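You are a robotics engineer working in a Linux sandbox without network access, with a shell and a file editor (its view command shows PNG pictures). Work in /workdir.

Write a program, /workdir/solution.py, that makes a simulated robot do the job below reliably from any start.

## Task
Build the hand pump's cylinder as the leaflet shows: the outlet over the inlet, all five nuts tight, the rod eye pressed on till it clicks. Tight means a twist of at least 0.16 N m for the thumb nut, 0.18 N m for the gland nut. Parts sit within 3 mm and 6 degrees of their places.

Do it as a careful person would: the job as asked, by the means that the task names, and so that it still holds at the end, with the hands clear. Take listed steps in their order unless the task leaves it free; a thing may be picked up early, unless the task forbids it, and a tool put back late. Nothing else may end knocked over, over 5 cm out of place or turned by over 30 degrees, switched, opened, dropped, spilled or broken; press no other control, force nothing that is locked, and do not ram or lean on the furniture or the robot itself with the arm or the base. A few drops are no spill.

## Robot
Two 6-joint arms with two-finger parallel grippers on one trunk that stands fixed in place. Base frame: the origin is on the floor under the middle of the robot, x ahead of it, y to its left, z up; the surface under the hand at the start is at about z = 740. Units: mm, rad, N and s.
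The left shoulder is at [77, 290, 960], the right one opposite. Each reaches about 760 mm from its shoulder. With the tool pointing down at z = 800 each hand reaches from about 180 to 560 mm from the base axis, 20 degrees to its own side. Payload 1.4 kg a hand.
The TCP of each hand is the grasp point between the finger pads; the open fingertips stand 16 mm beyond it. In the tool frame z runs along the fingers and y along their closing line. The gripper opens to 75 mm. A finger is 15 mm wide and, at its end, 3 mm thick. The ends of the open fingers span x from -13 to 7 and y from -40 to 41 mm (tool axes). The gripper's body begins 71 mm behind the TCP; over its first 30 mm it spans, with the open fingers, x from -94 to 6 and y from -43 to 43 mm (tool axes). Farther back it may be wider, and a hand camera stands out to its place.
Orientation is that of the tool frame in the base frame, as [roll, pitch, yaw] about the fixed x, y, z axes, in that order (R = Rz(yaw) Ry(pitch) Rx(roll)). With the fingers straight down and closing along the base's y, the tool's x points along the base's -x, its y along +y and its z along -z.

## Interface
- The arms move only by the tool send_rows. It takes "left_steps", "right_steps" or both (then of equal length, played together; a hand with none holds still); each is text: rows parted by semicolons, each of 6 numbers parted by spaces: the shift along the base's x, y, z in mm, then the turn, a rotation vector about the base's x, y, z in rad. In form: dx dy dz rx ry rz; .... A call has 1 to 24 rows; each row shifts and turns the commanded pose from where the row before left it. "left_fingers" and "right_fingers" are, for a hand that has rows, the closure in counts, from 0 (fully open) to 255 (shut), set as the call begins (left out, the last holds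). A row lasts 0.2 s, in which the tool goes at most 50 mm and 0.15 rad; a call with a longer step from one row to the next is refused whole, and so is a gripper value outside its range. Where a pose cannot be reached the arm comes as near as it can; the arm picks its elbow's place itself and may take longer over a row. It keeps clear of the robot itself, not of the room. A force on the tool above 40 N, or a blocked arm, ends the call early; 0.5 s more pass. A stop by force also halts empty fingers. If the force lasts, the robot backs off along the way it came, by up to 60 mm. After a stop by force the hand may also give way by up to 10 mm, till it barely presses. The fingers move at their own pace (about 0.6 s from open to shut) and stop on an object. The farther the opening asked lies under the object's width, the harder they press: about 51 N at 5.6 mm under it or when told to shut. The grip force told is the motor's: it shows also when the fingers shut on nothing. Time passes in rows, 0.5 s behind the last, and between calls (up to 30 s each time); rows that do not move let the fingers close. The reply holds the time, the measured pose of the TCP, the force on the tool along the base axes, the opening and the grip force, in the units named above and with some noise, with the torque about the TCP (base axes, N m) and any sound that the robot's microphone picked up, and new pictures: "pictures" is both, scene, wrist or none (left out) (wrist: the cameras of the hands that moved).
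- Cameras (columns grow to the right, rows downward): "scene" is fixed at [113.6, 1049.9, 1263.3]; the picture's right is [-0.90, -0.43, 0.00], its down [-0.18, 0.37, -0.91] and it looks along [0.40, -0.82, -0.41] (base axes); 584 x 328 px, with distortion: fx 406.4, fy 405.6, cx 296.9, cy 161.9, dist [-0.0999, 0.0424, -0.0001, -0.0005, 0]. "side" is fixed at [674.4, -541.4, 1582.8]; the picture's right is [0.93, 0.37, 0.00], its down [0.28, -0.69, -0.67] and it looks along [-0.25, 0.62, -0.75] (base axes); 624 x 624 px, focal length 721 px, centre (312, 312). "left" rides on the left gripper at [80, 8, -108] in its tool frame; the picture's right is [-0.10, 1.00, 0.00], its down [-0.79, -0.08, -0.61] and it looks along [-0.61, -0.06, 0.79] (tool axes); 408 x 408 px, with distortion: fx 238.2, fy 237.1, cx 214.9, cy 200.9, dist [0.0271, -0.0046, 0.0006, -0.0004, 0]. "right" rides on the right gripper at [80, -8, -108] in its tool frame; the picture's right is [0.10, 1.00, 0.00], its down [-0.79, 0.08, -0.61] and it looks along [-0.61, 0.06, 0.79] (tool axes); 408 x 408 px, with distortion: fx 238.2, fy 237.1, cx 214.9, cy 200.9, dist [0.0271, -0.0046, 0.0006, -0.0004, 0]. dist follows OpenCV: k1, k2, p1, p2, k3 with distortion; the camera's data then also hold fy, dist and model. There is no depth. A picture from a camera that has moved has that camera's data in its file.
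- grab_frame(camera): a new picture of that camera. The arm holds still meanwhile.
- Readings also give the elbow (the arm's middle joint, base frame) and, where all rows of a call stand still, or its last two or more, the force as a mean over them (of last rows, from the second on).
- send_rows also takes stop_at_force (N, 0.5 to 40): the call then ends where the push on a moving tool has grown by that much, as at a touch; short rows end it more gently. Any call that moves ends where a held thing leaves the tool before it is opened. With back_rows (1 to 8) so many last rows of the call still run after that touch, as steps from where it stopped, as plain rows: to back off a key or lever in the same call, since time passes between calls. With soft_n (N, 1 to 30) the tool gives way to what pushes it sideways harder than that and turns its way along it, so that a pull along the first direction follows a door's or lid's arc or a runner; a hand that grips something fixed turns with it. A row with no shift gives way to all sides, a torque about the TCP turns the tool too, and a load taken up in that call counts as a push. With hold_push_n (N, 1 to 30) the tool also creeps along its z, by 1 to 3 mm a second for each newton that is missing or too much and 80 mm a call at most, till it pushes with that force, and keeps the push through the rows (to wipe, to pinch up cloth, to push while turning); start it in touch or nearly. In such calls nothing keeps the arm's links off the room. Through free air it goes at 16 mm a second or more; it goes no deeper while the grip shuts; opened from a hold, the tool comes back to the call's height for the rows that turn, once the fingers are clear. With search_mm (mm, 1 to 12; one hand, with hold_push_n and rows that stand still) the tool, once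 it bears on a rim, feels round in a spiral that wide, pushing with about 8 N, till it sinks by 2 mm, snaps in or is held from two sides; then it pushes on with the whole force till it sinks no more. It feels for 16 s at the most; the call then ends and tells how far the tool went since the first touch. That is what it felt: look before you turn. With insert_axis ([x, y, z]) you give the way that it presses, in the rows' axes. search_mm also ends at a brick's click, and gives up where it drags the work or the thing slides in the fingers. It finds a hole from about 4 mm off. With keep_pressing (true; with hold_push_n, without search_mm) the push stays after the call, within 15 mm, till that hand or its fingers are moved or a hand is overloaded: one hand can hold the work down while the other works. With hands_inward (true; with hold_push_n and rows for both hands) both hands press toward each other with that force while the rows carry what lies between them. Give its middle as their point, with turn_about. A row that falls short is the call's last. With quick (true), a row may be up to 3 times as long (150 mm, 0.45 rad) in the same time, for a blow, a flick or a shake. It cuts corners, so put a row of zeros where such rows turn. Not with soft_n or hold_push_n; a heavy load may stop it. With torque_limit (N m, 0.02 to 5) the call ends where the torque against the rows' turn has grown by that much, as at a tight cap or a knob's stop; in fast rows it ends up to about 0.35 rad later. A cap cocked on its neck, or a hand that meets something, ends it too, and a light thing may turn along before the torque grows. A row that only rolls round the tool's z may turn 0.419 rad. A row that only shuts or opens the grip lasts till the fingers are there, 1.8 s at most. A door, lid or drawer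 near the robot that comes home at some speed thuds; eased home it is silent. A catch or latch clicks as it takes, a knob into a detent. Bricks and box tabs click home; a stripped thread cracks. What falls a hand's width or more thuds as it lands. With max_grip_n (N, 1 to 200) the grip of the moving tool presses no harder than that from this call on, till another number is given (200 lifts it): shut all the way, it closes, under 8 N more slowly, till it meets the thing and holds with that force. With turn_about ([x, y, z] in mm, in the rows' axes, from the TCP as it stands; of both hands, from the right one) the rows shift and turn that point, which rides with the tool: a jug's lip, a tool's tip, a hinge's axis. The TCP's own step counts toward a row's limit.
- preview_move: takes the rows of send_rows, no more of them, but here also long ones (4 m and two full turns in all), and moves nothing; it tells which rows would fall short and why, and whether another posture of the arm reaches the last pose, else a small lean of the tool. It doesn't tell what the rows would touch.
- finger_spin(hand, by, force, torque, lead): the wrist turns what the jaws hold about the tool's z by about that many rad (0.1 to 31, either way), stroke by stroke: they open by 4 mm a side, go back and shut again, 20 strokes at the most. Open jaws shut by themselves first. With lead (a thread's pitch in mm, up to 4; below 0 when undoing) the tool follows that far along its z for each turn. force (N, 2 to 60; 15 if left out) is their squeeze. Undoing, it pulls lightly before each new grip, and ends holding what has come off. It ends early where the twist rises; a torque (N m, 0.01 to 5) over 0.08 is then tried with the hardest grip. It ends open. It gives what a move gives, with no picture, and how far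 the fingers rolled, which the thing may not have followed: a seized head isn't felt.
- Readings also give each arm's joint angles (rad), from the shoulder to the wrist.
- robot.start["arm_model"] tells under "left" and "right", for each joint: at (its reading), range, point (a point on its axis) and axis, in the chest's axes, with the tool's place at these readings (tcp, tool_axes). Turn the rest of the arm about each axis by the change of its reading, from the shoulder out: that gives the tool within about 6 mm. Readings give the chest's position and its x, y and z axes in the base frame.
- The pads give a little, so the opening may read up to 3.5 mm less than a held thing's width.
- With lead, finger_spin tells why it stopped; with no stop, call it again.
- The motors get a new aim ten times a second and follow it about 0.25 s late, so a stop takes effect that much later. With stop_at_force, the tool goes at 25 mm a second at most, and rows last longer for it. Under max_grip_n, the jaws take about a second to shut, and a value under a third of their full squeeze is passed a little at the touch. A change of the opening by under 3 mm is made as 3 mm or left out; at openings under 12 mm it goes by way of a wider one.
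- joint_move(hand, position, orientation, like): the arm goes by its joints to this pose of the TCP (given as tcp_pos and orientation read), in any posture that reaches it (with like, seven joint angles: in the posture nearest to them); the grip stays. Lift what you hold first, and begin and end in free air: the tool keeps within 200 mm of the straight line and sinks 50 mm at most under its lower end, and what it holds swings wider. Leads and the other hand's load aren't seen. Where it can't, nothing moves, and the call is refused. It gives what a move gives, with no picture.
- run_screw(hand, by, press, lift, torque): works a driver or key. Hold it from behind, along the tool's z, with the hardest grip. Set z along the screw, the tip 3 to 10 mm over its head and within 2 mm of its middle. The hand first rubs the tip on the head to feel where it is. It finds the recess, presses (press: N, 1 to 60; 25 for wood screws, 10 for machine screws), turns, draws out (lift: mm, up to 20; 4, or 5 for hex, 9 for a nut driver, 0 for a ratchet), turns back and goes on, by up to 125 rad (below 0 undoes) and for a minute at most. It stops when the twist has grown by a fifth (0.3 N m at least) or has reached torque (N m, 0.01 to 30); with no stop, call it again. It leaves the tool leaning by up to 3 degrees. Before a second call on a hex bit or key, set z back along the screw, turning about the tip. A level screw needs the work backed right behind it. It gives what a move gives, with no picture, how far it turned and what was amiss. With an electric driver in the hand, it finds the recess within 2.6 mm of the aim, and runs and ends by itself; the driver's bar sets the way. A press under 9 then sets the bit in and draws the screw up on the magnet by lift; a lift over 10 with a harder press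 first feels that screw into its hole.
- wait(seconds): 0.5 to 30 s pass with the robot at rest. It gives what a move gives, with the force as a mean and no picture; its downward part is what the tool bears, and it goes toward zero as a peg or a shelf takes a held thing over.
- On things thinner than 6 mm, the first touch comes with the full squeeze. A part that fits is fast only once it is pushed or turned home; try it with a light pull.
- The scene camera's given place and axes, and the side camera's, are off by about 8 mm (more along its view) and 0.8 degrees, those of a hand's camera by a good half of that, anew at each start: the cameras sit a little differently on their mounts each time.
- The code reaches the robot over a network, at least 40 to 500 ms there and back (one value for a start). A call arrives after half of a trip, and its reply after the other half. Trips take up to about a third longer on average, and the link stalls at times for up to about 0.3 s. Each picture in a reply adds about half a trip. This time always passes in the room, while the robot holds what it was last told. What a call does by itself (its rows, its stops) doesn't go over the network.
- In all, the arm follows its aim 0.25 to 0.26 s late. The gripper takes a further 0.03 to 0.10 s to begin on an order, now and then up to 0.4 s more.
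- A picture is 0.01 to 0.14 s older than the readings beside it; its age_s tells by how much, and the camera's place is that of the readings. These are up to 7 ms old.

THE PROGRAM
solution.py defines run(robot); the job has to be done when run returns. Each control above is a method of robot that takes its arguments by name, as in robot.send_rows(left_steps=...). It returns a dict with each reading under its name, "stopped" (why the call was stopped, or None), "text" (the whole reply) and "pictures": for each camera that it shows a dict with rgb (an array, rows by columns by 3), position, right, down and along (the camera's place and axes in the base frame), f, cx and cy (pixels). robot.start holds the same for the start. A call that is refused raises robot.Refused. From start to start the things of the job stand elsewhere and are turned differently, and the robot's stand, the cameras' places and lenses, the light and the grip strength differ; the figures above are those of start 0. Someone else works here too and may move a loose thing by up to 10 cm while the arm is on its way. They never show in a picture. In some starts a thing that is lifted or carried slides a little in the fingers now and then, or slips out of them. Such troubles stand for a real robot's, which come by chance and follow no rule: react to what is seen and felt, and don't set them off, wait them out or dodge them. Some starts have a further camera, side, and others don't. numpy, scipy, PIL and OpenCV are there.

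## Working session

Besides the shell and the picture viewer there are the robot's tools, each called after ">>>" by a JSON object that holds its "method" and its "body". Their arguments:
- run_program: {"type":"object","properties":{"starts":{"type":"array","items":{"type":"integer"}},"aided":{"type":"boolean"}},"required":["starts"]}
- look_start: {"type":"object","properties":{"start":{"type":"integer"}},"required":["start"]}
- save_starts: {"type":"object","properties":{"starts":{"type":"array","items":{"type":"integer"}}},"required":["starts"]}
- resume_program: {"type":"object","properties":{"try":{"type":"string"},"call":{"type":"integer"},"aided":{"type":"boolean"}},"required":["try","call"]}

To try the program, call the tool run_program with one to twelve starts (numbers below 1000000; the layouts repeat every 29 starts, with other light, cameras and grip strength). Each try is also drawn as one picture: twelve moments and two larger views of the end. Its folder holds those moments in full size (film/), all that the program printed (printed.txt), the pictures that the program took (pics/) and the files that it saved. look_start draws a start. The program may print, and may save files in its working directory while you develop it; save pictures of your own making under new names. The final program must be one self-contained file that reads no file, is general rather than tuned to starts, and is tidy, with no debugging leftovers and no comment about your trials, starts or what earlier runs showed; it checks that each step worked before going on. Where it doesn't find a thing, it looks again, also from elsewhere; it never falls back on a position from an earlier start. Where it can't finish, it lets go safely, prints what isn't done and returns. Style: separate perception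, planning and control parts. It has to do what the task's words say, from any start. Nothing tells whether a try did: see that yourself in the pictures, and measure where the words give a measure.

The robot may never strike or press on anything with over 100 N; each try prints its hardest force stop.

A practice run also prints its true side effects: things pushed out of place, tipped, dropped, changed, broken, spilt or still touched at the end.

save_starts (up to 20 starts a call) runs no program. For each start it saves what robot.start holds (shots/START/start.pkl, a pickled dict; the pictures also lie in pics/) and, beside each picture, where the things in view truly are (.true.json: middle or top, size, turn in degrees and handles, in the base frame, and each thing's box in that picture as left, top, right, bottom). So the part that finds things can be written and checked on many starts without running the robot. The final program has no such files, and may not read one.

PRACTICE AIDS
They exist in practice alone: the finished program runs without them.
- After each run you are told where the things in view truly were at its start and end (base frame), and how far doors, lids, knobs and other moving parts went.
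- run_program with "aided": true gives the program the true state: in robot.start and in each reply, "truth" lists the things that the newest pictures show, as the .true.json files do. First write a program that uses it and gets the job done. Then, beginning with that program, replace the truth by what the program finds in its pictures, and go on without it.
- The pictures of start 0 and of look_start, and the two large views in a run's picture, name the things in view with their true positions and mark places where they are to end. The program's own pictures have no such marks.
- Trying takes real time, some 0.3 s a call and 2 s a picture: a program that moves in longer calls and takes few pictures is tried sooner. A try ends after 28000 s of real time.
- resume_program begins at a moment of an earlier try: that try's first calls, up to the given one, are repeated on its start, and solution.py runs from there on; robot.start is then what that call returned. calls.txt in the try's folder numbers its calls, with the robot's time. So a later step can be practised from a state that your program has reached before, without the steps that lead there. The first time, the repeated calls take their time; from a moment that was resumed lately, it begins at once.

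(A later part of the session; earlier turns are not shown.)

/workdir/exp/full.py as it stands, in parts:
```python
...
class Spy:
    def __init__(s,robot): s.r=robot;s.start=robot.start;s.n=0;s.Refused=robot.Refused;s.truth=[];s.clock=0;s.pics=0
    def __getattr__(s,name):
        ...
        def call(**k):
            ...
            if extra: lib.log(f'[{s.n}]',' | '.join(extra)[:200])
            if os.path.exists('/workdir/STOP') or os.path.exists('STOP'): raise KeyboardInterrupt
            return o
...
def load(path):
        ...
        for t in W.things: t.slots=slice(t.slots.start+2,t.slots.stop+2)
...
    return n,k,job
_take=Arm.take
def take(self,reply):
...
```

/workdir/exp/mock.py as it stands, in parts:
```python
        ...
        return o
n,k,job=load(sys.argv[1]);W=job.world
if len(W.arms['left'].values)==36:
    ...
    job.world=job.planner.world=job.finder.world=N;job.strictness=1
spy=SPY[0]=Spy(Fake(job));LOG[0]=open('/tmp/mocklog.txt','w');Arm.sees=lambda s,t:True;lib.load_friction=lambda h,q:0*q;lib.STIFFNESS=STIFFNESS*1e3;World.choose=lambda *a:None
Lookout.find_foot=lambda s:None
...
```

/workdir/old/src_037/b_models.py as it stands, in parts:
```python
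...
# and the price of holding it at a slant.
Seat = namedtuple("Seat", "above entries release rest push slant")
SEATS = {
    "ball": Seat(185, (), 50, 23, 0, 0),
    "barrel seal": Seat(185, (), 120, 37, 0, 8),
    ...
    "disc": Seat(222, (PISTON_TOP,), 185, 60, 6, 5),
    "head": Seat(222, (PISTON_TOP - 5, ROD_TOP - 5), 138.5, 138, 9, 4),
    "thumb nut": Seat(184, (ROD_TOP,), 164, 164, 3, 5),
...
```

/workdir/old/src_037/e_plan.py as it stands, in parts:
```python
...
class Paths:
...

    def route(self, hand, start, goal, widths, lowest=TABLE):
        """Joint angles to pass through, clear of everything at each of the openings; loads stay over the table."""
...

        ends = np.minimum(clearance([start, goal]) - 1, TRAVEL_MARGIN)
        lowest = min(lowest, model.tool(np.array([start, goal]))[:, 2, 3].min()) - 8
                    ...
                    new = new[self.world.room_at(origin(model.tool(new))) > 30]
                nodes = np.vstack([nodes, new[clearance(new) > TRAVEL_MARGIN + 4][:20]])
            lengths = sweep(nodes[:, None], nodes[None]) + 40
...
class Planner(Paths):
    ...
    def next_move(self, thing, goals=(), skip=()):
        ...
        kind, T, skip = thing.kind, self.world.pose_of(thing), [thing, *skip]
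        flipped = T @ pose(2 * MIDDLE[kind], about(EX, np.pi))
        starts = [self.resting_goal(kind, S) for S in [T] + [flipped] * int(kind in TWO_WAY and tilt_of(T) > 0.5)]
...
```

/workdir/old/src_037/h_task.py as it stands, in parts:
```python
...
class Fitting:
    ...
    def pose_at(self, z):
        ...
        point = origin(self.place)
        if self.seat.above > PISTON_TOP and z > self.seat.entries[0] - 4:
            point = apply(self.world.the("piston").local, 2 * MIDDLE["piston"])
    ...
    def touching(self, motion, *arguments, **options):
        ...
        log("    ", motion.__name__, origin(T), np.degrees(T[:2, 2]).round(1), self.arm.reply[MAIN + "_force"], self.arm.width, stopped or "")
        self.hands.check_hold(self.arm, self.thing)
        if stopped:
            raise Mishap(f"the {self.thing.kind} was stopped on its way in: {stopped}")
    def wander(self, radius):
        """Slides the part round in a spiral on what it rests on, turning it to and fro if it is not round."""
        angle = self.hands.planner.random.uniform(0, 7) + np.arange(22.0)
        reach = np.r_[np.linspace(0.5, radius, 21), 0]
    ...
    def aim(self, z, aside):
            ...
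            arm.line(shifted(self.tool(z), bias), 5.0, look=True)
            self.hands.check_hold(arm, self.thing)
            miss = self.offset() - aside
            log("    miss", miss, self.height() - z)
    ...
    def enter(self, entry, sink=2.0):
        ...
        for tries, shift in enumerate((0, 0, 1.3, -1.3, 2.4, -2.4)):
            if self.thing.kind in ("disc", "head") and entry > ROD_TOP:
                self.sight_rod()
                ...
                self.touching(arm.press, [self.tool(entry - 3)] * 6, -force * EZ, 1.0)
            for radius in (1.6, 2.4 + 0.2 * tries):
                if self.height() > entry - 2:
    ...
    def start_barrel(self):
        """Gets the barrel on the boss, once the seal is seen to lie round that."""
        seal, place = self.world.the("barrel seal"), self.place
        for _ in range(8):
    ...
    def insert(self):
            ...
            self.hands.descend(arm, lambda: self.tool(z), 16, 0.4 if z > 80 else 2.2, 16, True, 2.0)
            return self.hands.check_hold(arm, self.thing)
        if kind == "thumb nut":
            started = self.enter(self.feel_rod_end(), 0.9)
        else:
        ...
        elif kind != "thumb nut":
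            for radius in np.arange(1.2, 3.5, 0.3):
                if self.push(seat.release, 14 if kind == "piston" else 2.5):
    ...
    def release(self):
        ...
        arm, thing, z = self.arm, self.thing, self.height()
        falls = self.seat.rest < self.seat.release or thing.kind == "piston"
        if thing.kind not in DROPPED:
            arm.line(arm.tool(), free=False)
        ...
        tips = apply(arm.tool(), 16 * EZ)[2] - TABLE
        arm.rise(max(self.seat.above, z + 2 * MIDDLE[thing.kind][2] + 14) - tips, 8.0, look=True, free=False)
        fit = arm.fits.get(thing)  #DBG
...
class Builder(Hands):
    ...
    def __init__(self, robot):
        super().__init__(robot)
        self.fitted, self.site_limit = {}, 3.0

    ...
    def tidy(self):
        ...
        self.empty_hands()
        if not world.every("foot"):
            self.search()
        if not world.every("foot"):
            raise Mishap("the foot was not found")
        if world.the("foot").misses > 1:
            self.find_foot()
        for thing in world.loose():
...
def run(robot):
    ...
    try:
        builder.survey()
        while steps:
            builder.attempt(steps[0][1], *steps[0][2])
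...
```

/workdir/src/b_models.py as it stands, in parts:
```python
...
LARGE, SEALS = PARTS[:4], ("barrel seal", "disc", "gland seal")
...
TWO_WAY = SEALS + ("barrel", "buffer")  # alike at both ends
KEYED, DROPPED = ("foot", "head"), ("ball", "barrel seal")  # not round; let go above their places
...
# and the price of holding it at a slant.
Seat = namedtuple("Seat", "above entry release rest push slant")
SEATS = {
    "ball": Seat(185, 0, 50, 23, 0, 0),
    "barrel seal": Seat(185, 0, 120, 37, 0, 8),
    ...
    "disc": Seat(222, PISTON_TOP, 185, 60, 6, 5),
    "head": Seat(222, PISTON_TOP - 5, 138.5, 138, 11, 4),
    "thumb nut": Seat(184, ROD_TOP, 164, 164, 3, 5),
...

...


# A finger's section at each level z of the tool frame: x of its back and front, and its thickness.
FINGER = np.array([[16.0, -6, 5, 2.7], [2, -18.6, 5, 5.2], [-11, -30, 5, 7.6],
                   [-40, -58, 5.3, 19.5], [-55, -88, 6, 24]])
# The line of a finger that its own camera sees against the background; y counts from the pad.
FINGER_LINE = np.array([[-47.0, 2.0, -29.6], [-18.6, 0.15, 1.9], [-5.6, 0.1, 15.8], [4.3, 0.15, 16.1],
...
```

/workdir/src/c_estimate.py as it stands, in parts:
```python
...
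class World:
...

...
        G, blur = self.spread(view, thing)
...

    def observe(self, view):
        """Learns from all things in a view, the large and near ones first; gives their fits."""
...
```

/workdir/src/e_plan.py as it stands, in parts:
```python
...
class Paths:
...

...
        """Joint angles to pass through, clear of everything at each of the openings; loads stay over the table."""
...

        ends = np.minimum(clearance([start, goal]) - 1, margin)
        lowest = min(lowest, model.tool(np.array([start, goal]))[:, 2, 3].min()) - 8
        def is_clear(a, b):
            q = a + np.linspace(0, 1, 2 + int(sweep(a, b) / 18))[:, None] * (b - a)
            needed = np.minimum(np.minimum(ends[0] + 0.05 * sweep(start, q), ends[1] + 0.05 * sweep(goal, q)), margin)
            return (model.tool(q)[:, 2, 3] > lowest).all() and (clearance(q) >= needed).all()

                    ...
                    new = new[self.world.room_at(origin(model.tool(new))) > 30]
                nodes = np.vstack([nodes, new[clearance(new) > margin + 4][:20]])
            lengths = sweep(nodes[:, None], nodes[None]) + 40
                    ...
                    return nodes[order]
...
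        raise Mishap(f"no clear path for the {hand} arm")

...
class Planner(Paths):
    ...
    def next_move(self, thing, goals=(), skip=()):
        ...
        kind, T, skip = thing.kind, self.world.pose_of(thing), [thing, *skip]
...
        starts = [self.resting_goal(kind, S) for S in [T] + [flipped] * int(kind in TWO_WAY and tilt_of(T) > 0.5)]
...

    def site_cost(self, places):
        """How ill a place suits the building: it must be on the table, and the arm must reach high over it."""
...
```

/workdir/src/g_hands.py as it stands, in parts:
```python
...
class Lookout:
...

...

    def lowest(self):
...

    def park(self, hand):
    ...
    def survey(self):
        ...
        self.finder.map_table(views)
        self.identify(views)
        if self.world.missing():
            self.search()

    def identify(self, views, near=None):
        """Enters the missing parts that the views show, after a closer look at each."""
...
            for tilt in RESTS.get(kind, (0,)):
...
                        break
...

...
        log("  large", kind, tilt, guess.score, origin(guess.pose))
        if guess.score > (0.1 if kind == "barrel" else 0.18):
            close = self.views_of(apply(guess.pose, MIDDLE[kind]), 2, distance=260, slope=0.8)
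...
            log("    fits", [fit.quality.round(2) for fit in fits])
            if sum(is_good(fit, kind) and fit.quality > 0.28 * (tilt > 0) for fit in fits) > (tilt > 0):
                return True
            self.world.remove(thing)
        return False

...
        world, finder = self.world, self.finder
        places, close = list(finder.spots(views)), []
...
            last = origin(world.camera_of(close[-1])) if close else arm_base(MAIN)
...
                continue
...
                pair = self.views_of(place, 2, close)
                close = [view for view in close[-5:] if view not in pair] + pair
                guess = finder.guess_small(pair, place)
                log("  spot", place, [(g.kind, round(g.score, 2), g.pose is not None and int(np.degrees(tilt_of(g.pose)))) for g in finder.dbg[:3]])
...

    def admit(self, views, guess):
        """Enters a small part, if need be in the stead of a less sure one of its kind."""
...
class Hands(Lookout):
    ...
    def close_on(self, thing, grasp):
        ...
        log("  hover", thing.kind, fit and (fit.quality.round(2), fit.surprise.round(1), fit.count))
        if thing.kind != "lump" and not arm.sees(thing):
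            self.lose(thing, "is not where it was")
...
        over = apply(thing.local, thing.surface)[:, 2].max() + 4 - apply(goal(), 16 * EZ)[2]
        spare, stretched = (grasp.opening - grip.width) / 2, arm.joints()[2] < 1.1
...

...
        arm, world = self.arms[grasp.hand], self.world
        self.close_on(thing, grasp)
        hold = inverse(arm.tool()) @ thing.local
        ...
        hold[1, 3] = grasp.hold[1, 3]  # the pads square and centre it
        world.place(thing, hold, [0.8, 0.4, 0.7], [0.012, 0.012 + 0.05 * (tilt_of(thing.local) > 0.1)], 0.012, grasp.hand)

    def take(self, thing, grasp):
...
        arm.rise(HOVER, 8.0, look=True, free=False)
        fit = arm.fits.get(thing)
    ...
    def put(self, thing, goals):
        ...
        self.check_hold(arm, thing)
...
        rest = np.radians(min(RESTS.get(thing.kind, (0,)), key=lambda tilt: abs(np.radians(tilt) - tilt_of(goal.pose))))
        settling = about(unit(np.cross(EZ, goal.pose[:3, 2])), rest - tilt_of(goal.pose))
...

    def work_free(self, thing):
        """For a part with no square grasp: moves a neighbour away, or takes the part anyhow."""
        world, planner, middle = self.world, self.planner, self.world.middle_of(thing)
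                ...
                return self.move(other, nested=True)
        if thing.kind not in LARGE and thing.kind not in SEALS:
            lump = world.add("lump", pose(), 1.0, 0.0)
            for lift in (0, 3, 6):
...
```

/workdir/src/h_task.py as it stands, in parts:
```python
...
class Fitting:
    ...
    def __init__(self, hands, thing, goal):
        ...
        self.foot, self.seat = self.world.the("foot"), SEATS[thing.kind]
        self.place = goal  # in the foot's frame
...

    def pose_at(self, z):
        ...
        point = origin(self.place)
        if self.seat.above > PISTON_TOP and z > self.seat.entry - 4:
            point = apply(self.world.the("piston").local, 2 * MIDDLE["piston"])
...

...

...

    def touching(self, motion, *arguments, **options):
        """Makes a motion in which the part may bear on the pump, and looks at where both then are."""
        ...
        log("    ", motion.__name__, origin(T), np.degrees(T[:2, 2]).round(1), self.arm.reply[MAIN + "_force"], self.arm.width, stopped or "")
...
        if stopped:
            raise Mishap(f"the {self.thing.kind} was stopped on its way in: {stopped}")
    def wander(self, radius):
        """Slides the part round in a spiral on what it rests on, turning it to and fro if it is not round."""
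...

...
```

```bash
cd /workdir/exp; cat > /tmp/e5.py <<'EOF'
from ed import *
import re
# --- seats: one entry
s=open('/workdir/src/b_models.py').read()
s=s.replace('"above entries release','"above entry release').replace('(PISTON_TOP - 5, ROD_TOP - 5), 138.5, 138, 9, 4','PISTON_TOP - 5, 138.5, 138, 11, 4').replace('Seat(185, (), ','Seat(185, 0, ')
s=re.sub(r'(Seat\(\d+, )\((\w+),\)',r'\1\2',s);open('/workdir/src/b_models.py','w').write(s)
sub('h','self.seat.entries[0] - 4','self.seat.entry - 4')
sub('h','''        self.place = goal  # in the foot's frame
''','''        self.place = goal  # in the foot's frame
        self.hold, self.done = thing.local, False
''')
sub('h','''    def touching(self, motion''','''    def is_on(self):
        return self.height() < self.seat.entry - 2 and norm(self.offset()) < 5

    def check_hold(self):
        if not self.hands.holds(self.arm, self.thing.kind):
            raise Mishap(f"the {self.thing.kind} left the fingers over the pump")

    def touching(self, motion''')
sub('h','''        self.hands.check_hold(self.arm, self.thing)
        if stopped:''','''        self.check_hold()
        if stopped:''')
sub('h','''            self.hands.check_hold(arm, self.thing)
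            miss''','''            self.check_hold()
            miss''')
sub('h','return self.hands.check_hold(arm, self.thing)','return self.check_hold()')
swap('h','        angle = self.hands.planner.random.uniform(0, 7)','    def sight_rod','''        rows, bulk = np.arange(23.0), 2 if self.thing.kind in KEYED else 1
        reach = bulk * radius * np.minimum(rows / 4, (22 - rows) / 18)
        ways = about(EZ, self.hands.planner.random.uniform(0, 7) + rows) @ EX
        motions = reach[:, None] * np.c_[ways, np.outer(np.sin(0.7 * rows), EZ) * (bulk - 1) / 150]
        path = self.arm.reachable(nudged(self.tool(self.height() - 1.5), motions))
        self.touching(self.arm.drive, path, free=False, force=1.5 * bulk)

''')
sub('h','if self.thing.kind in ("disc", "head") and entry > ROD_TOP:','if self.thing.kind in ("disc", "head"):')
sub('h','''# it stands on the seal
                return False
''','''# it stands on the seal
                self.touching(arm.press, [self.tool(entry)] * 10, -16 * EZ, 1.0)
                self.wander(3.0)
                if self.height() > entry + 2.5:
                    return False
''')
sub('h','for radius in (1.6, 2.4 + 0.2 * tries):','for radius in (1.8, 2.5 + 0.2 * tries):')
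swap('h','        seal, place = self.world.the("barrel seal"), self.place','    def insert','''        seal, place, steep = self.world.the("barrel seal"), self.place, 0.35
        for _ in range(12):
            self.arm.line(self.tool(80), 10.0, look=True, free=False)
            self.world.choose(self.arm.view, seal, SEAL_POSES, 1.0, 0.05)
            if tilt_of(seal.local) > steep:
                self.lever_seal(unit(self.world.pose_of(seal)[:3, 2] * [1, 1, 0]))
                steep += 0.13
            elif self.place is not place:
                self.place = place
            elif self.enter(BOSS_TOP):
                return True
            else:
                steep = 0.3
        return False

    def start(self):
        """Gets the part on its rod or into its opening; gives whether it is."""
        if self.thing.kind == "thumb nut":
            return self.enter(self.feel_rod_end(), 0.9)
        return self.start_barrel() if self.thing.kind == "barrel" else self.enter(self.seat.entry)

''')
swap('h','''        if kind == "thumb nut":
            started''','            raise Mishap(f"the {kind} does not go on")','''        if not (self.is_on() or self.start()):
''')
sub('h','for radius in np.arange(1.2, 3.5, 0.3):','for radius in np.arange(2.0, 3.5, 0.2):')
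sub('h','''        falls = self.seat.rest < self.seat.release or thing.kind == "piston"
''','''        falls = self.done and (self.seat.rest < self.seat.release or thing.kind == "piston")
''')
sub('h','''        fit = arm.fits.get(thing)  #DBG
        log("  released"''','''        if not self.done:
            heights = np.arange(z + 3, min(z, self.seat.rest) - 3, -3)
            self.world.choose(arm.view, thing, [self.pose_at(height) for height in heights], 1.0, 0.006)
        fit = arm.fits.get(thing)  #DBG
        log("  released"''')
sub('h','arm.rise(max(self.seat.above, z + 2','arm.rise(max(self.seat.above + 12 * (thing.kind in DROPPED), z + 2')
swap('h','''    def run(self):
        try:
            self.insert()''','class Spanner','''    def retake(self):
        """Grips a part again that was left half way down."""
        thing, T = self.thing, self.world.pose_of(self.thing)
        self.world.place(thing, T, 1.0, 0.006, 0.01)
        rise = max(self.seat.above - self.height(), HOVER + 10)
        self.hands.grip(thing, Grasp(MAIN, T, self.hold, release_opening(thing.kind) + 4, rise))

    def run(self):
        """A part that is on is never pulled off again, for it would take the others with it."""
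        kind = self.thing.kind
        try:
            self.insert()
            self.done = True
        except Mishap as mishap:
            if not self.is_on() and (kind not in DROPPED or self.hands.holds(self.arm, kind)):
                self.arm.rise(max(5.0, self.seat.above - self.height()), 8.0, free=False)
                raise
            print(f"{mishap}.")
            self.done = kind in DROPPED + ("disc", "thumb nut")
        self.release()


''')
swap('h','    def install(self','    def run_down(self, kind','''    def bring(self, kind, place):
        """Brings a part of this kind over its place; gives its fitting."""
        thing = self.fetch(kind, place)
        if kind == "ball":
            thing.local = pose(apply(thing.local, MIDDLE[kind]) + MIDDLE[kind], FINGERS_DOWN)
        into_foot = inverse(self.world.the("foot").local)
        return Fitting(self, thing, into_foot @ self.carry(thing, self.planner.seat_goals(kind, place)).pose)

    def install(self, kind, number=None):
        """Fits a part, or goes on with one that an earlier attempt left in the pump."""
        if not (self.fitting and self.fitting.thing in self.world.held_by(self.world.the("foot"))):
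            self.fitting = self.bring(kind, np.zeros(3) if number is None else ROD_PLACES[number])
            self.fitting.run()
        elif not self.fitting.done:
            self.fitting.retake()
            self.fitting.run()
        if not self.sits(self.fitting.thing):
            self.lose(self.fitting.thing, "is not in its place")
        if not self.fitting.done:
            raise Mishap(f"the {kind} is not yet home")
        self.fitted[kind, number], self.fitting = self.fitting.thing, None

''')
sub('h','self.fitted, self.site_limit = {}, 3.0','self.fitted, self.fitting, self.site_limit = {}, None, 3.0')
sub('h','''        if not world.every("foot"):
            self.search()
        if not world.every("foot"):
            raise Mishap("the foot was not found")
        if world.the("foot").misses > 1:
''','''        if not world.every("board"):
            self.survey()
        if any(foot.misses > 1 for foot in world.every("foot")):
''')
sub('h','''            self.search(near)

    def attempt''','''            self.search(near)
        elif self.missing_large():
            self.search()
        if self.missing_large():
            raise Mishap(f"the {self.missing_large()[0]} was not found")

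    def attempt''')
sub('h','''        builder.survey()
''','')
# --- hands
sub('g','''    def lowest(self):
        return OVER_ALL if set(LARGE) & set(self.world.missing()) else OVER_SMALL
''','''    def missing_large(self):
        return [kind for kind in LARGE if kind in self.world.missing()]

    def lowest(self):
        return OVER_ALL if self.missing_large() else OVER_SMALL
''')
swap('g','''        self.identify(views)

    def identify''','    def admit','''        self.identify(views)
        if self.world.missing():
            self.search()

    def identify(self, views, near=None):
        """Enters the missing parts that the views show, after a closer look at each."""
        for kind in self.missing_large():
            for tilt in RESTS.get(kind, (0,)):
                with contextlib.suppress(Mishap):
                    if self.identify_large(views, kind, tilt, near):
                        break
        if not self.missing_large():
            self.identify_small(views)

    def identify_large(self, views, kind, tilt, near):
        guess = self.finder.guess_large(views, kind, (tilt,), near)
        log("  large", kind, tilt, guess.score, origin(guess.pose))
        if guess.score > (0.1 if kind == "barrel" else 0.18):
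            close = self.views_of(apply(guess.pose, MIDDLE[kind]), 2, distance=260, slope=0.8)
            thing = self.finder.enter(views, guess)
            fits = self.finder.review(close, [thing])
            log("    fits", [fit.quality.round(2) for fit in fits])
            if sum(is_good(fit, kind) and fit.quality > 0.28 * (tilt > 0) for fit in fits) > (tilt > 0):
                return True
            self.world.remove(thing)
        return False

    def identify_small(self, views):
        world, finder = self.world, self.finder
        places, close = list(finder.spots(views)), []
        while places and world.missing():
            last = origin(world.camera_of(close[-1])) if close else arm_base(MAIN)
            place = places.pop(int(np.argmin(norm(np.array(places[:len(world.missing())]) - last))))
            if finder.explained(place):
                continue
            with contextlib.suppress(Mishap):
                pair = self.views_of(place, 2, close)
                close = [view for view in close[-5:] if view not in pair] + pair
                guess = finder.guess_small(pair, place)
                log("  spot", place, [(g.kind, round(g.score, 2), g.pose is not None and int(np.degrees(tilt_of(g.pose)))) for g in finder.dbg[:3]])
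                if guess.score > {"ball": 0.36, "gland nut": 0.48}.get(guess.kind, 0.39) * self.strictness:
                    self.admit(pair, guess)

''')
sub('g','''        if thing.kind != "lump" and not arm.sees(thing):
            self.lose(thing, "is not where it was")
''','''        if thing.kind != "lump" and not arm.sees(thing):
            self.lose(thing, "is not where it was")
        if thing.kind in NUTS and world.reverse(arm.view, thing):
            raise Mishap(f"the {thing.kind} lies the other way round")
''')
sub('g','''    def take(self, thing, grasp):
        arm, world = self.arms[grasp.hand], self.world
''','''    def grip(self, thing, grasp):
        arm, world = self.arms[grasp.hand], self.world
''')
sub('g','''0.012, grasp.hand)
        arm.rise(HOVER''','''0.012, grasp.hand)

    def take(self, thing, grasp):
        arm = self.arms[grasp.hand]
        self.grip(thing, grasp)
        hold = thing.local  #DBG
        arm.rise(HOVER''')
sub('g','''        rest = np.radians(min(RESTS''','''        if world.middle_of(thing)[2] > apply(goal.pose, MIDDLE[thing.kind])[2] + 6:
            world.pegs.append(apply(goal.pose, thing.surface))
            arm.rise(goal.rise, 8.0, free=False)
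            raise Mishap(f"something is under the {thing.kind}")
        rest = np.radians(min(RESTS''')
sub('b','''TWO_WAY =''','''NUTS = ("thumb nut", "gland nut")
TWO_WAY =''')
sub('b','''

# A finger's section''','''


def end_for_end(kind, T):
    return T @ pose(2 * MIDDLE[kind], about(EX, np.pi))


# A finger's section''')
sub('e','flipped = T @ pose(2 * MIDDLE[kind], about(EX, np.pi))','flipped = end_for_end(kind, T)')
sub('c','''    def observe(self, view):''','''    def reverse(self, view, thing):
        """Turns a loose thing end for end if a view shows it better so; gives whether it did."""
        G, blur = self.spread(view, thing)
        spread = G @ self.covariance @ G.T + blur + variances(0.8, 0.02, 0.02)
        poses = thing.local, end_for_end(thing.kind, thing.local)
        fits = [self.match(view, thing.shapes, T, spread, thing) for T in poses]
        better = all(fits) and fits[1].quality > fits[0].quality + 0.04
        thing.local = poses[int(better)]
        return better

    def observe(self, view):''')
# --- route: second pass with less margin
sub('e','def route(self, hand, start, goal, widths, lowest=TABLE):','def route(self, hand, start, goal, widths, lowest=TABLE, margin=TRAVEL_MARGIN):')
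sub('e','- 1, TRAVEL_MARGIN)','- 1, margin)')
sub('e',''' * sweep(goal, q)),
                                TRAVEL_MARGIN)''',''' * sweep(goal, q)), margin)''')
sub('e','clearance(new) > TRAVEL_MARGIN + 4','clearance(new) > margin + 4')
sub('e','''        raise Mishap(f"no clear path''','''        if margin > 5:
            return self.route(hand, start, goal, widths, lowest, 5.0)
        raise Mishap(f"no clear path''')
sub('/workdir/exp/full.py','    return n,k,job\n','    job.__dict__.setdefault("fitting",None)\n    return n,k,job\n')
EOF
PYTHONPATH=. python /tmp/e5.py; grep -n "entries" ../src/*.py; cat > q22.py <<'EOF'
from lib import *
import lib;lib.log=lambda *a:None
W=World(MOUNTS);P=Planner(W)
for h in SIDE: W.note(h,Reading(np.array([.51,.215,1.63,1.3,1.56,.5]),np.zeros(6),75.))
W.anchor();W.add('board',pose([300,600,740]),1,0)
for kind in ('thumb nut','buffer','gland nut','ball','lump'):
    for r in range(660,730,2):
        t=W.add(kind,pose(arm_base('right')*[1,1,0]+r*about(EZ,.35)@EX+740*EZ),1,0);H=P.holds('right',kind,P.resting_goal(kind,t.local),[t]);W.remove(t)
        if not np.isfinite(H.cost.min()): break
        at=np.unravel_index(H.cost.argmin(),H.cost.shape);last=np.degrees(SLANTS[at[0]]),H.cost.min(),P.joints('right',H.tools[at])
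    print(kind,r-2,last)
for s in range(29):
    for k,T,t in shot_truth(s):
        r=min(reach_of(h,np.array(t['centre'])) for h in SIDE)
        if r>640: print(s,k,t['centre'],t['tilt'],round(r),end=' | ')
EOF
python q22.py
```

```text
thumb nut 694 (np.float64(50.0), np.float64(5.2922703108623494), array([0.35, 1.46, 0.52, 0.28, 1.57, 0.  ]))
buffer 694 (np.float64(50.0), np.float64(5.414352808615775), array([0.35, 1.46, 0.52, 0.28, 1.57, 0.  ]))
gland nut 694 (np.float64(50.0), np.float64(5.938075945981782), array([0.35, 1.47, 0.5 , 0.29, 1.57, 0.  ]))
ball 694 (np.float64(50.0), np.float64(4.784890750133316), array([0.35, 1.45, 0.54, 0.27, 1.57, 0.  ]))
lump 694 (np.float64(50.0), np.float64(5.053742197738318), array([0.35, 1.46, 0.53, 0.27, 1.57, 0.  ]))
0 buffer [706.0, -151.0, 745.0] 0 663 | 1 piston [715.0, 352.0, 821.0] 0 657 | 2 thumb nut [658.0, -38.0, 751.0] 50 653 | 3 barrel [726.0, -41.0, 797.0] 0 715 | 3 buffer [661.0, -19.0, 745.0] 0 663 | 8 buffer [713.0, -111.0, 745.0] 0 680 | 9 thumb nut [668.0, -3.0, 747.0] 0 677 | 12 thumb nut [675.0, -118.0, 747.0] 0 641 | 13 thumb nut [667.0, -76.0, 747.0] 0 647 | 13 thumb nut [648.0, 37.0, 747.0] 0 644 | 15 barrel [788.0, 122.0, 797.0] 0 749 | 16 ball [691.0, -69.0, 749.0] 0 672 | 16 thumb nut [693.0, -31.0, 747.0] 0 688 | 20 buffer [723.0, -160.0, 745.0] 0 678 | 22 barrel [662.0, 7.0, 797.0] 0 670 | 23 buffer [721.0, -23.0, 745.0] 0 717 | 23 eye [645.0, -17.0, 749.0] 90 650 | 24 head [738.0, 188.0, 757.0] 0 687 | 27 piston [666.0, 90.0, 821.0] 0 641 | 28 eye [660.0, -14.0, 749.0] 90 665 | 
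```

```bash
cd /workdir/exp; grep -n "JOINT_LOW\b.*=\|JOINT_HIGH\b.*=\|UPPER_ARM.*=\|WRIST_TO" ../src/a_geometry.py | head -5; cat > q23.py <<'EOF'
from lib import *
import lib;lib.log=lambda *a:None
W=World(MOUNTS);P=Planner(W)
for h in SIDE: W.note(h,Reading(np.array([.51,.215,1.63,1.3,1.56,.5]),np.zeros(6),75.))
W.anchor();W.add('board',pose([300,600,740]),1,0)
for z,w in ((4,0),(9,0),(2,30)):
  for roll in np.radians([0,20,-20,40,-40,60,90,120]):
    best=(0,)
    for pitch in np.radians(np.arange(44,80,2)):
        r=np.arange(680,760,1.);T=pose(arm_base('right')*[1,1,0]+r[:,None]*(about(EZ,.35)@EX)+(740+z)*EZ,tool_axes(.35,pitch,roll))@pose([-5,0,-16]);q=P.joints('right',T);ok=np.flatnonzero(joint_room(q)>0.0)
        if len(ok) and P.clearance('right',q[ok[-1]],w)[0]>1 and r[ok[-1]]>best[0]: best=r[ok[-1]],np.degrees(pitch),q[ok[-1]]
    if best[0]: print(z,w,np.degrees(roll).round(),*best)
EOF
python q23.py; python - <<'EOF'
import sys;sys.path.insert(0,'/workdir/exp')
from lib import *
for s in (23,16):
  print([(k,t['centre'][:2]) for k,T,t in shot_truth(s) if t['centre'][0]>560])
EOF
```

```text
29:JOINT_LOW = np.array([-2.583, -1.536, 0.035, -1.536, 0.035, -2.059]) + 0.105
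30:JOINT_HIGH = np.array([3.019, 2.059, 3.054, 1.536, 3.107, 2.059]) - 0.105
32:UPPER_ARM, FOREARM, WRIST_DROP = 264.0, np.array([245.0, 0.0, 60.0]), 74.0
33:WRIST_TO_TCP = np.array([-44.0, 0.0, -166.3])
173:    return points, spins, pose(wrist + R6 @ WRIST_TO_TCP, R6 @ FINGERS_DOWN)
4 0 0.0 711.0 54.0 [0.35 1.51 0.46 0.22 1.57 0.  ]
4 0 20.0 718.0 56.0 [ 0.38  1.52  0.48  0.16  1.59 -0.33]
4 0 -20.0 712.0 54.0 [0.32 1.51 0.47 0.21 1.54 0.34]
4 0 40.0 732.0 59.99999999999999 [ 0.4   1.56  0.48  0.05  1.61 -0.67]
4 0 -40.0 727.0 58.00000000000001 [0.3  1.55 0.48 0.1  1.52 0.67]
4 0 60.0 745.0 64.0 [ 0.42  1.63  0.45 -0.06  1.63 -1.01]
4 0 90.0 745.0 59.99999999999999 [ 0.43  1.63  0.48 -0.01  1.64 -1.52]
9 0 0.0 717.0 56.0 [0.35 1.51 0.48 0.17 1.57 0.  ]
9 0 20.0 724.0 58.00000000000001 [ 0.38  1.52  0.48  0.12  1.59 -0.33]
9 0 -20.0 719.0 56.0 [0.32 1.53 0.45 0.18 1.54 0.34]
9 0 40.0 738.0 62.0 [ 0.4   1.58  0.45  0.02  1.61 -0.67]
9 0 -40.0 733.0 59.99999999999999 [0.3  1.56 0.46 0.07 1.52 0.68]
9 0 60.0 752.0 68.0 [ 0.42  1.65  0.45 -0.15  1.64 -1.01]
9 0 90.0 752.0 64.0 [ 0.43  1.66  0.46 -0.1   1.64 -1.53]
2 30 0.0 704.0 52.0 [0.35 1.5  0.47 0.26 1.57 0.  ]
[('ball', [681.0, -149.0]), ('piston', [585.0, 321.0]), ('buffer', [721.0, -23.0]), ('thumb nut', [570.0, 214.0]), ('eye', [645.0, -17.0])]
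[('ball', [691.0, -69.0]), ('barrel', [673.0, 190.0]), ('disc', [602.0, -136.0]), ('buffer', [655.0, 89.0]), ('thumb nut', [693.0, -31.0])]
```

```bash
cd /workdir/exp; cat > /tmp/e6.py <<'EOF'
from ed import *
sub('e','''    def site_cost(self''','''    def raking(self, thing):
        """How the shut fingers lie on a far part's top edge, and the way by which they draw it nearer."""
        points, middle = apply(thing.local, thing.surface), self.world.middle_of(thing)
        hand = min(SIDE, key=lambda hand: reach_of(hand, middle))
        yaw = heading(hand, middle)
        outward = about(EZ, yaw) @ EX
        edge = points[(points @ (0.5 * outward + EZ)).argmax()] - middle
        tip = middle + (edge @ outward + 5) * outward + (edge[2] - 1) * EZ
        pitch, roll = np.radians(np.mgrid[46:68:2, -90:91:180]).reshape(2, -1)
        tools, way = pose(tip, tool_axes(yaw, pitch, roll)) @ pose([2, 0, -16]), (660 - reach_of(hand, middle)) * outward
        cost = np.zeros(len(tools))
        for shift in (0 * way, way):
            q, posture = self.columns(hand, shifted(tools, shift), 25)
            cost += posture
            cost[np.isfinite(cost)] += self.crowding(hand, q[np.isfinite(cost)], 0, [thing])
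        if not np.isfinite(cost.min()):
            raise Mishap(f"the {thing.kind} is out of reach")
        return Grasp(hand, thing.local, inverse(tools[cost.argmin()]) @ thing.local, 0, 25), way

    def site_cost(self''')
sub('g','''    def work_free(self, thing):
        """For a part with no square grasp: moves a neighbour away, or takes the part anyhow."""''','''    def rake(self, thing):
        grasp, way = self.planner.raking(thing)
        arm = self.arms[grasp.hand]

        def goal(rise=7.0):
            return shifted(thing.local @ inverse(grasp.hold), rise * EZ)

        self.travel(arm.hand, goal(grasp.rise), opening=grasp.opening, look=True)
        self.descend(arm, goal, 16, [2, 3, 3], 5, True)
        arm.line(goal(0.0), 3.0, free=False, force=2.0)
        arm.line(shifted(goal(0.0), way), 4.0, free=False, force=2.0)
        arm.rise(HOVER, 8.0, free=False)
        self.lose(thing, "is to be looked for where it was drawn")

    def work_free(self, thing):
        """For a part with no square grasp: moves a neighbour away, draws the part nearer, or takes it anyhow."""''')
sub('g','''        if thing.kind not in LARGE and thing.kind not in SEALS:
''','''        if thing.kind not in LARGE and min(reach_of(hand, middle) for hand in SIDE) > 675:
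            return self.rake(thing)
        if thing.kind not in LARGE and thing.kind not in SEALS:
''')
EOF
PYTHONPATH=. python /tmp/e6.py; cat > q24.py <<'EOF'
from lib import *
import lib;lib.log=lambda *a:None
for s,kind in ((23,'buffer'),(16,'thumb nut'),(8,'buffer'),(9,'thumb nut')):
    W=World(MOUNTS);P=Planner(W)
    for h in SIDE: W.note(h,Reading(np.array([.51,.215,1.63,1.3,1.56,.5]),np.zeros(6),75.))
    W.anchor()
    for k,T,t in shot_truth(s):
        if k not in LARGE+['ball']: W.add(k,T if k!='eye' else pose(t['centre'],about(EY,1.57))@pose(-MIDDLE[k]),1,0)
    t=max(W.every(kind),key=lambda t:t.local[0,3]);g,way=P.raking(t);T=t.local@inverse(g.hold);print(s,g.hand,way,P.joints(g.hand,T),P.clearance(g.hand,P.joints(g.hand,T),0),P.clearance(g.hand,P.joints(g.hand,T),0,[t]))
EOF
python q24.py; sed -i 's/^n,k,job=load/Fake.joint_move=lambda s,**k:s.reply()\nn,k,job=load/; s/World.choose=lambda \*a:None/World.choose=World.reverse=lambda *a:None/' mock.py; export OMP_NUM_THREADS=1; (timeout 500 python sv2.py 0 037_start19 037_start13 > /tmp/a0 2>&1 &) ; time python mock.py ../runs/035_start1/ck_53.pkl; cat /tmp/a0
```

```text
23 right [-52.29 -21.91  -0.  ] [ 0.33  1.5   0.7  -0.07  1.51  1.54] [-0.59] [10.38]
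16 right [-25.57 -10.87  -0.  ] [ 0.48  1.34  0.93 -0.03  1.63 -1.52] [-0.29] [16.53]
8 right [-19.02  -5.51  -0.  ] [ 0.36  1.32  0.95 -0.    1.63 -1.52] [-0.47] [12.97]
9 right [-14.97  -7.31  -0.  ] [ 0.53  1.3   0.94  0.06  1.62 -1.51] [-0.28] [17.4]
fit ball 32 72; fit barrel seal 43 95; fit barrel 70 148; fit piston 89 187; fit disc 105 217; fit head 124 257; fit thumb nut 140 285; run down thumb nut 157 321; fit thumb nut 186 382; run down thumb nut 203 416; fit thumb nut 231 475; run down thumb nut 248 510; fit thumb nut 277 570; run down thumb nut 294 606; tighten thumb nut 386 794; fit gland seal 403 826; fit gland nut 432 885; run down gland nut 445 914; tighten gland nut 478 976; fit buffer 495 1008; [507] the lump is to be looked for where it was put.
[706] no eye was found.
[788] no eye was found.
[869] no eye was found.
[946] no eye was found.
037_start19 board [-1.  2.] foot 0.39 ok head 0.48 ok piston 0.47 ok barrel 0.26 ok spots 28 miss:
037_start13 board [2. 3.] foot 0.44 ok head 0.54 ok piston 0.52 ok barrel 0.15 ok spots 30 miss:
real	2m57.145s
user	2m53.609s
sys	0m1.327s
```

```bash
cd /workdir; sed -i "s/if os.path.exists('\/workdir\/STOP') or os.path.exists('STOP')/if time.time()-s.t0>8600/; s/s.clock=0;s.pics=0/s.clock=0;s.pics=0;s.t0=time.time()/" exp/full.py; ./shim.sh full "hang=4"; cp -r src old/src_041; df -h /workdir | tail -1; du -sh runs
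```

```text
/dev/vda        252G  5.1G   77G   7% /
3.4G	runs
```

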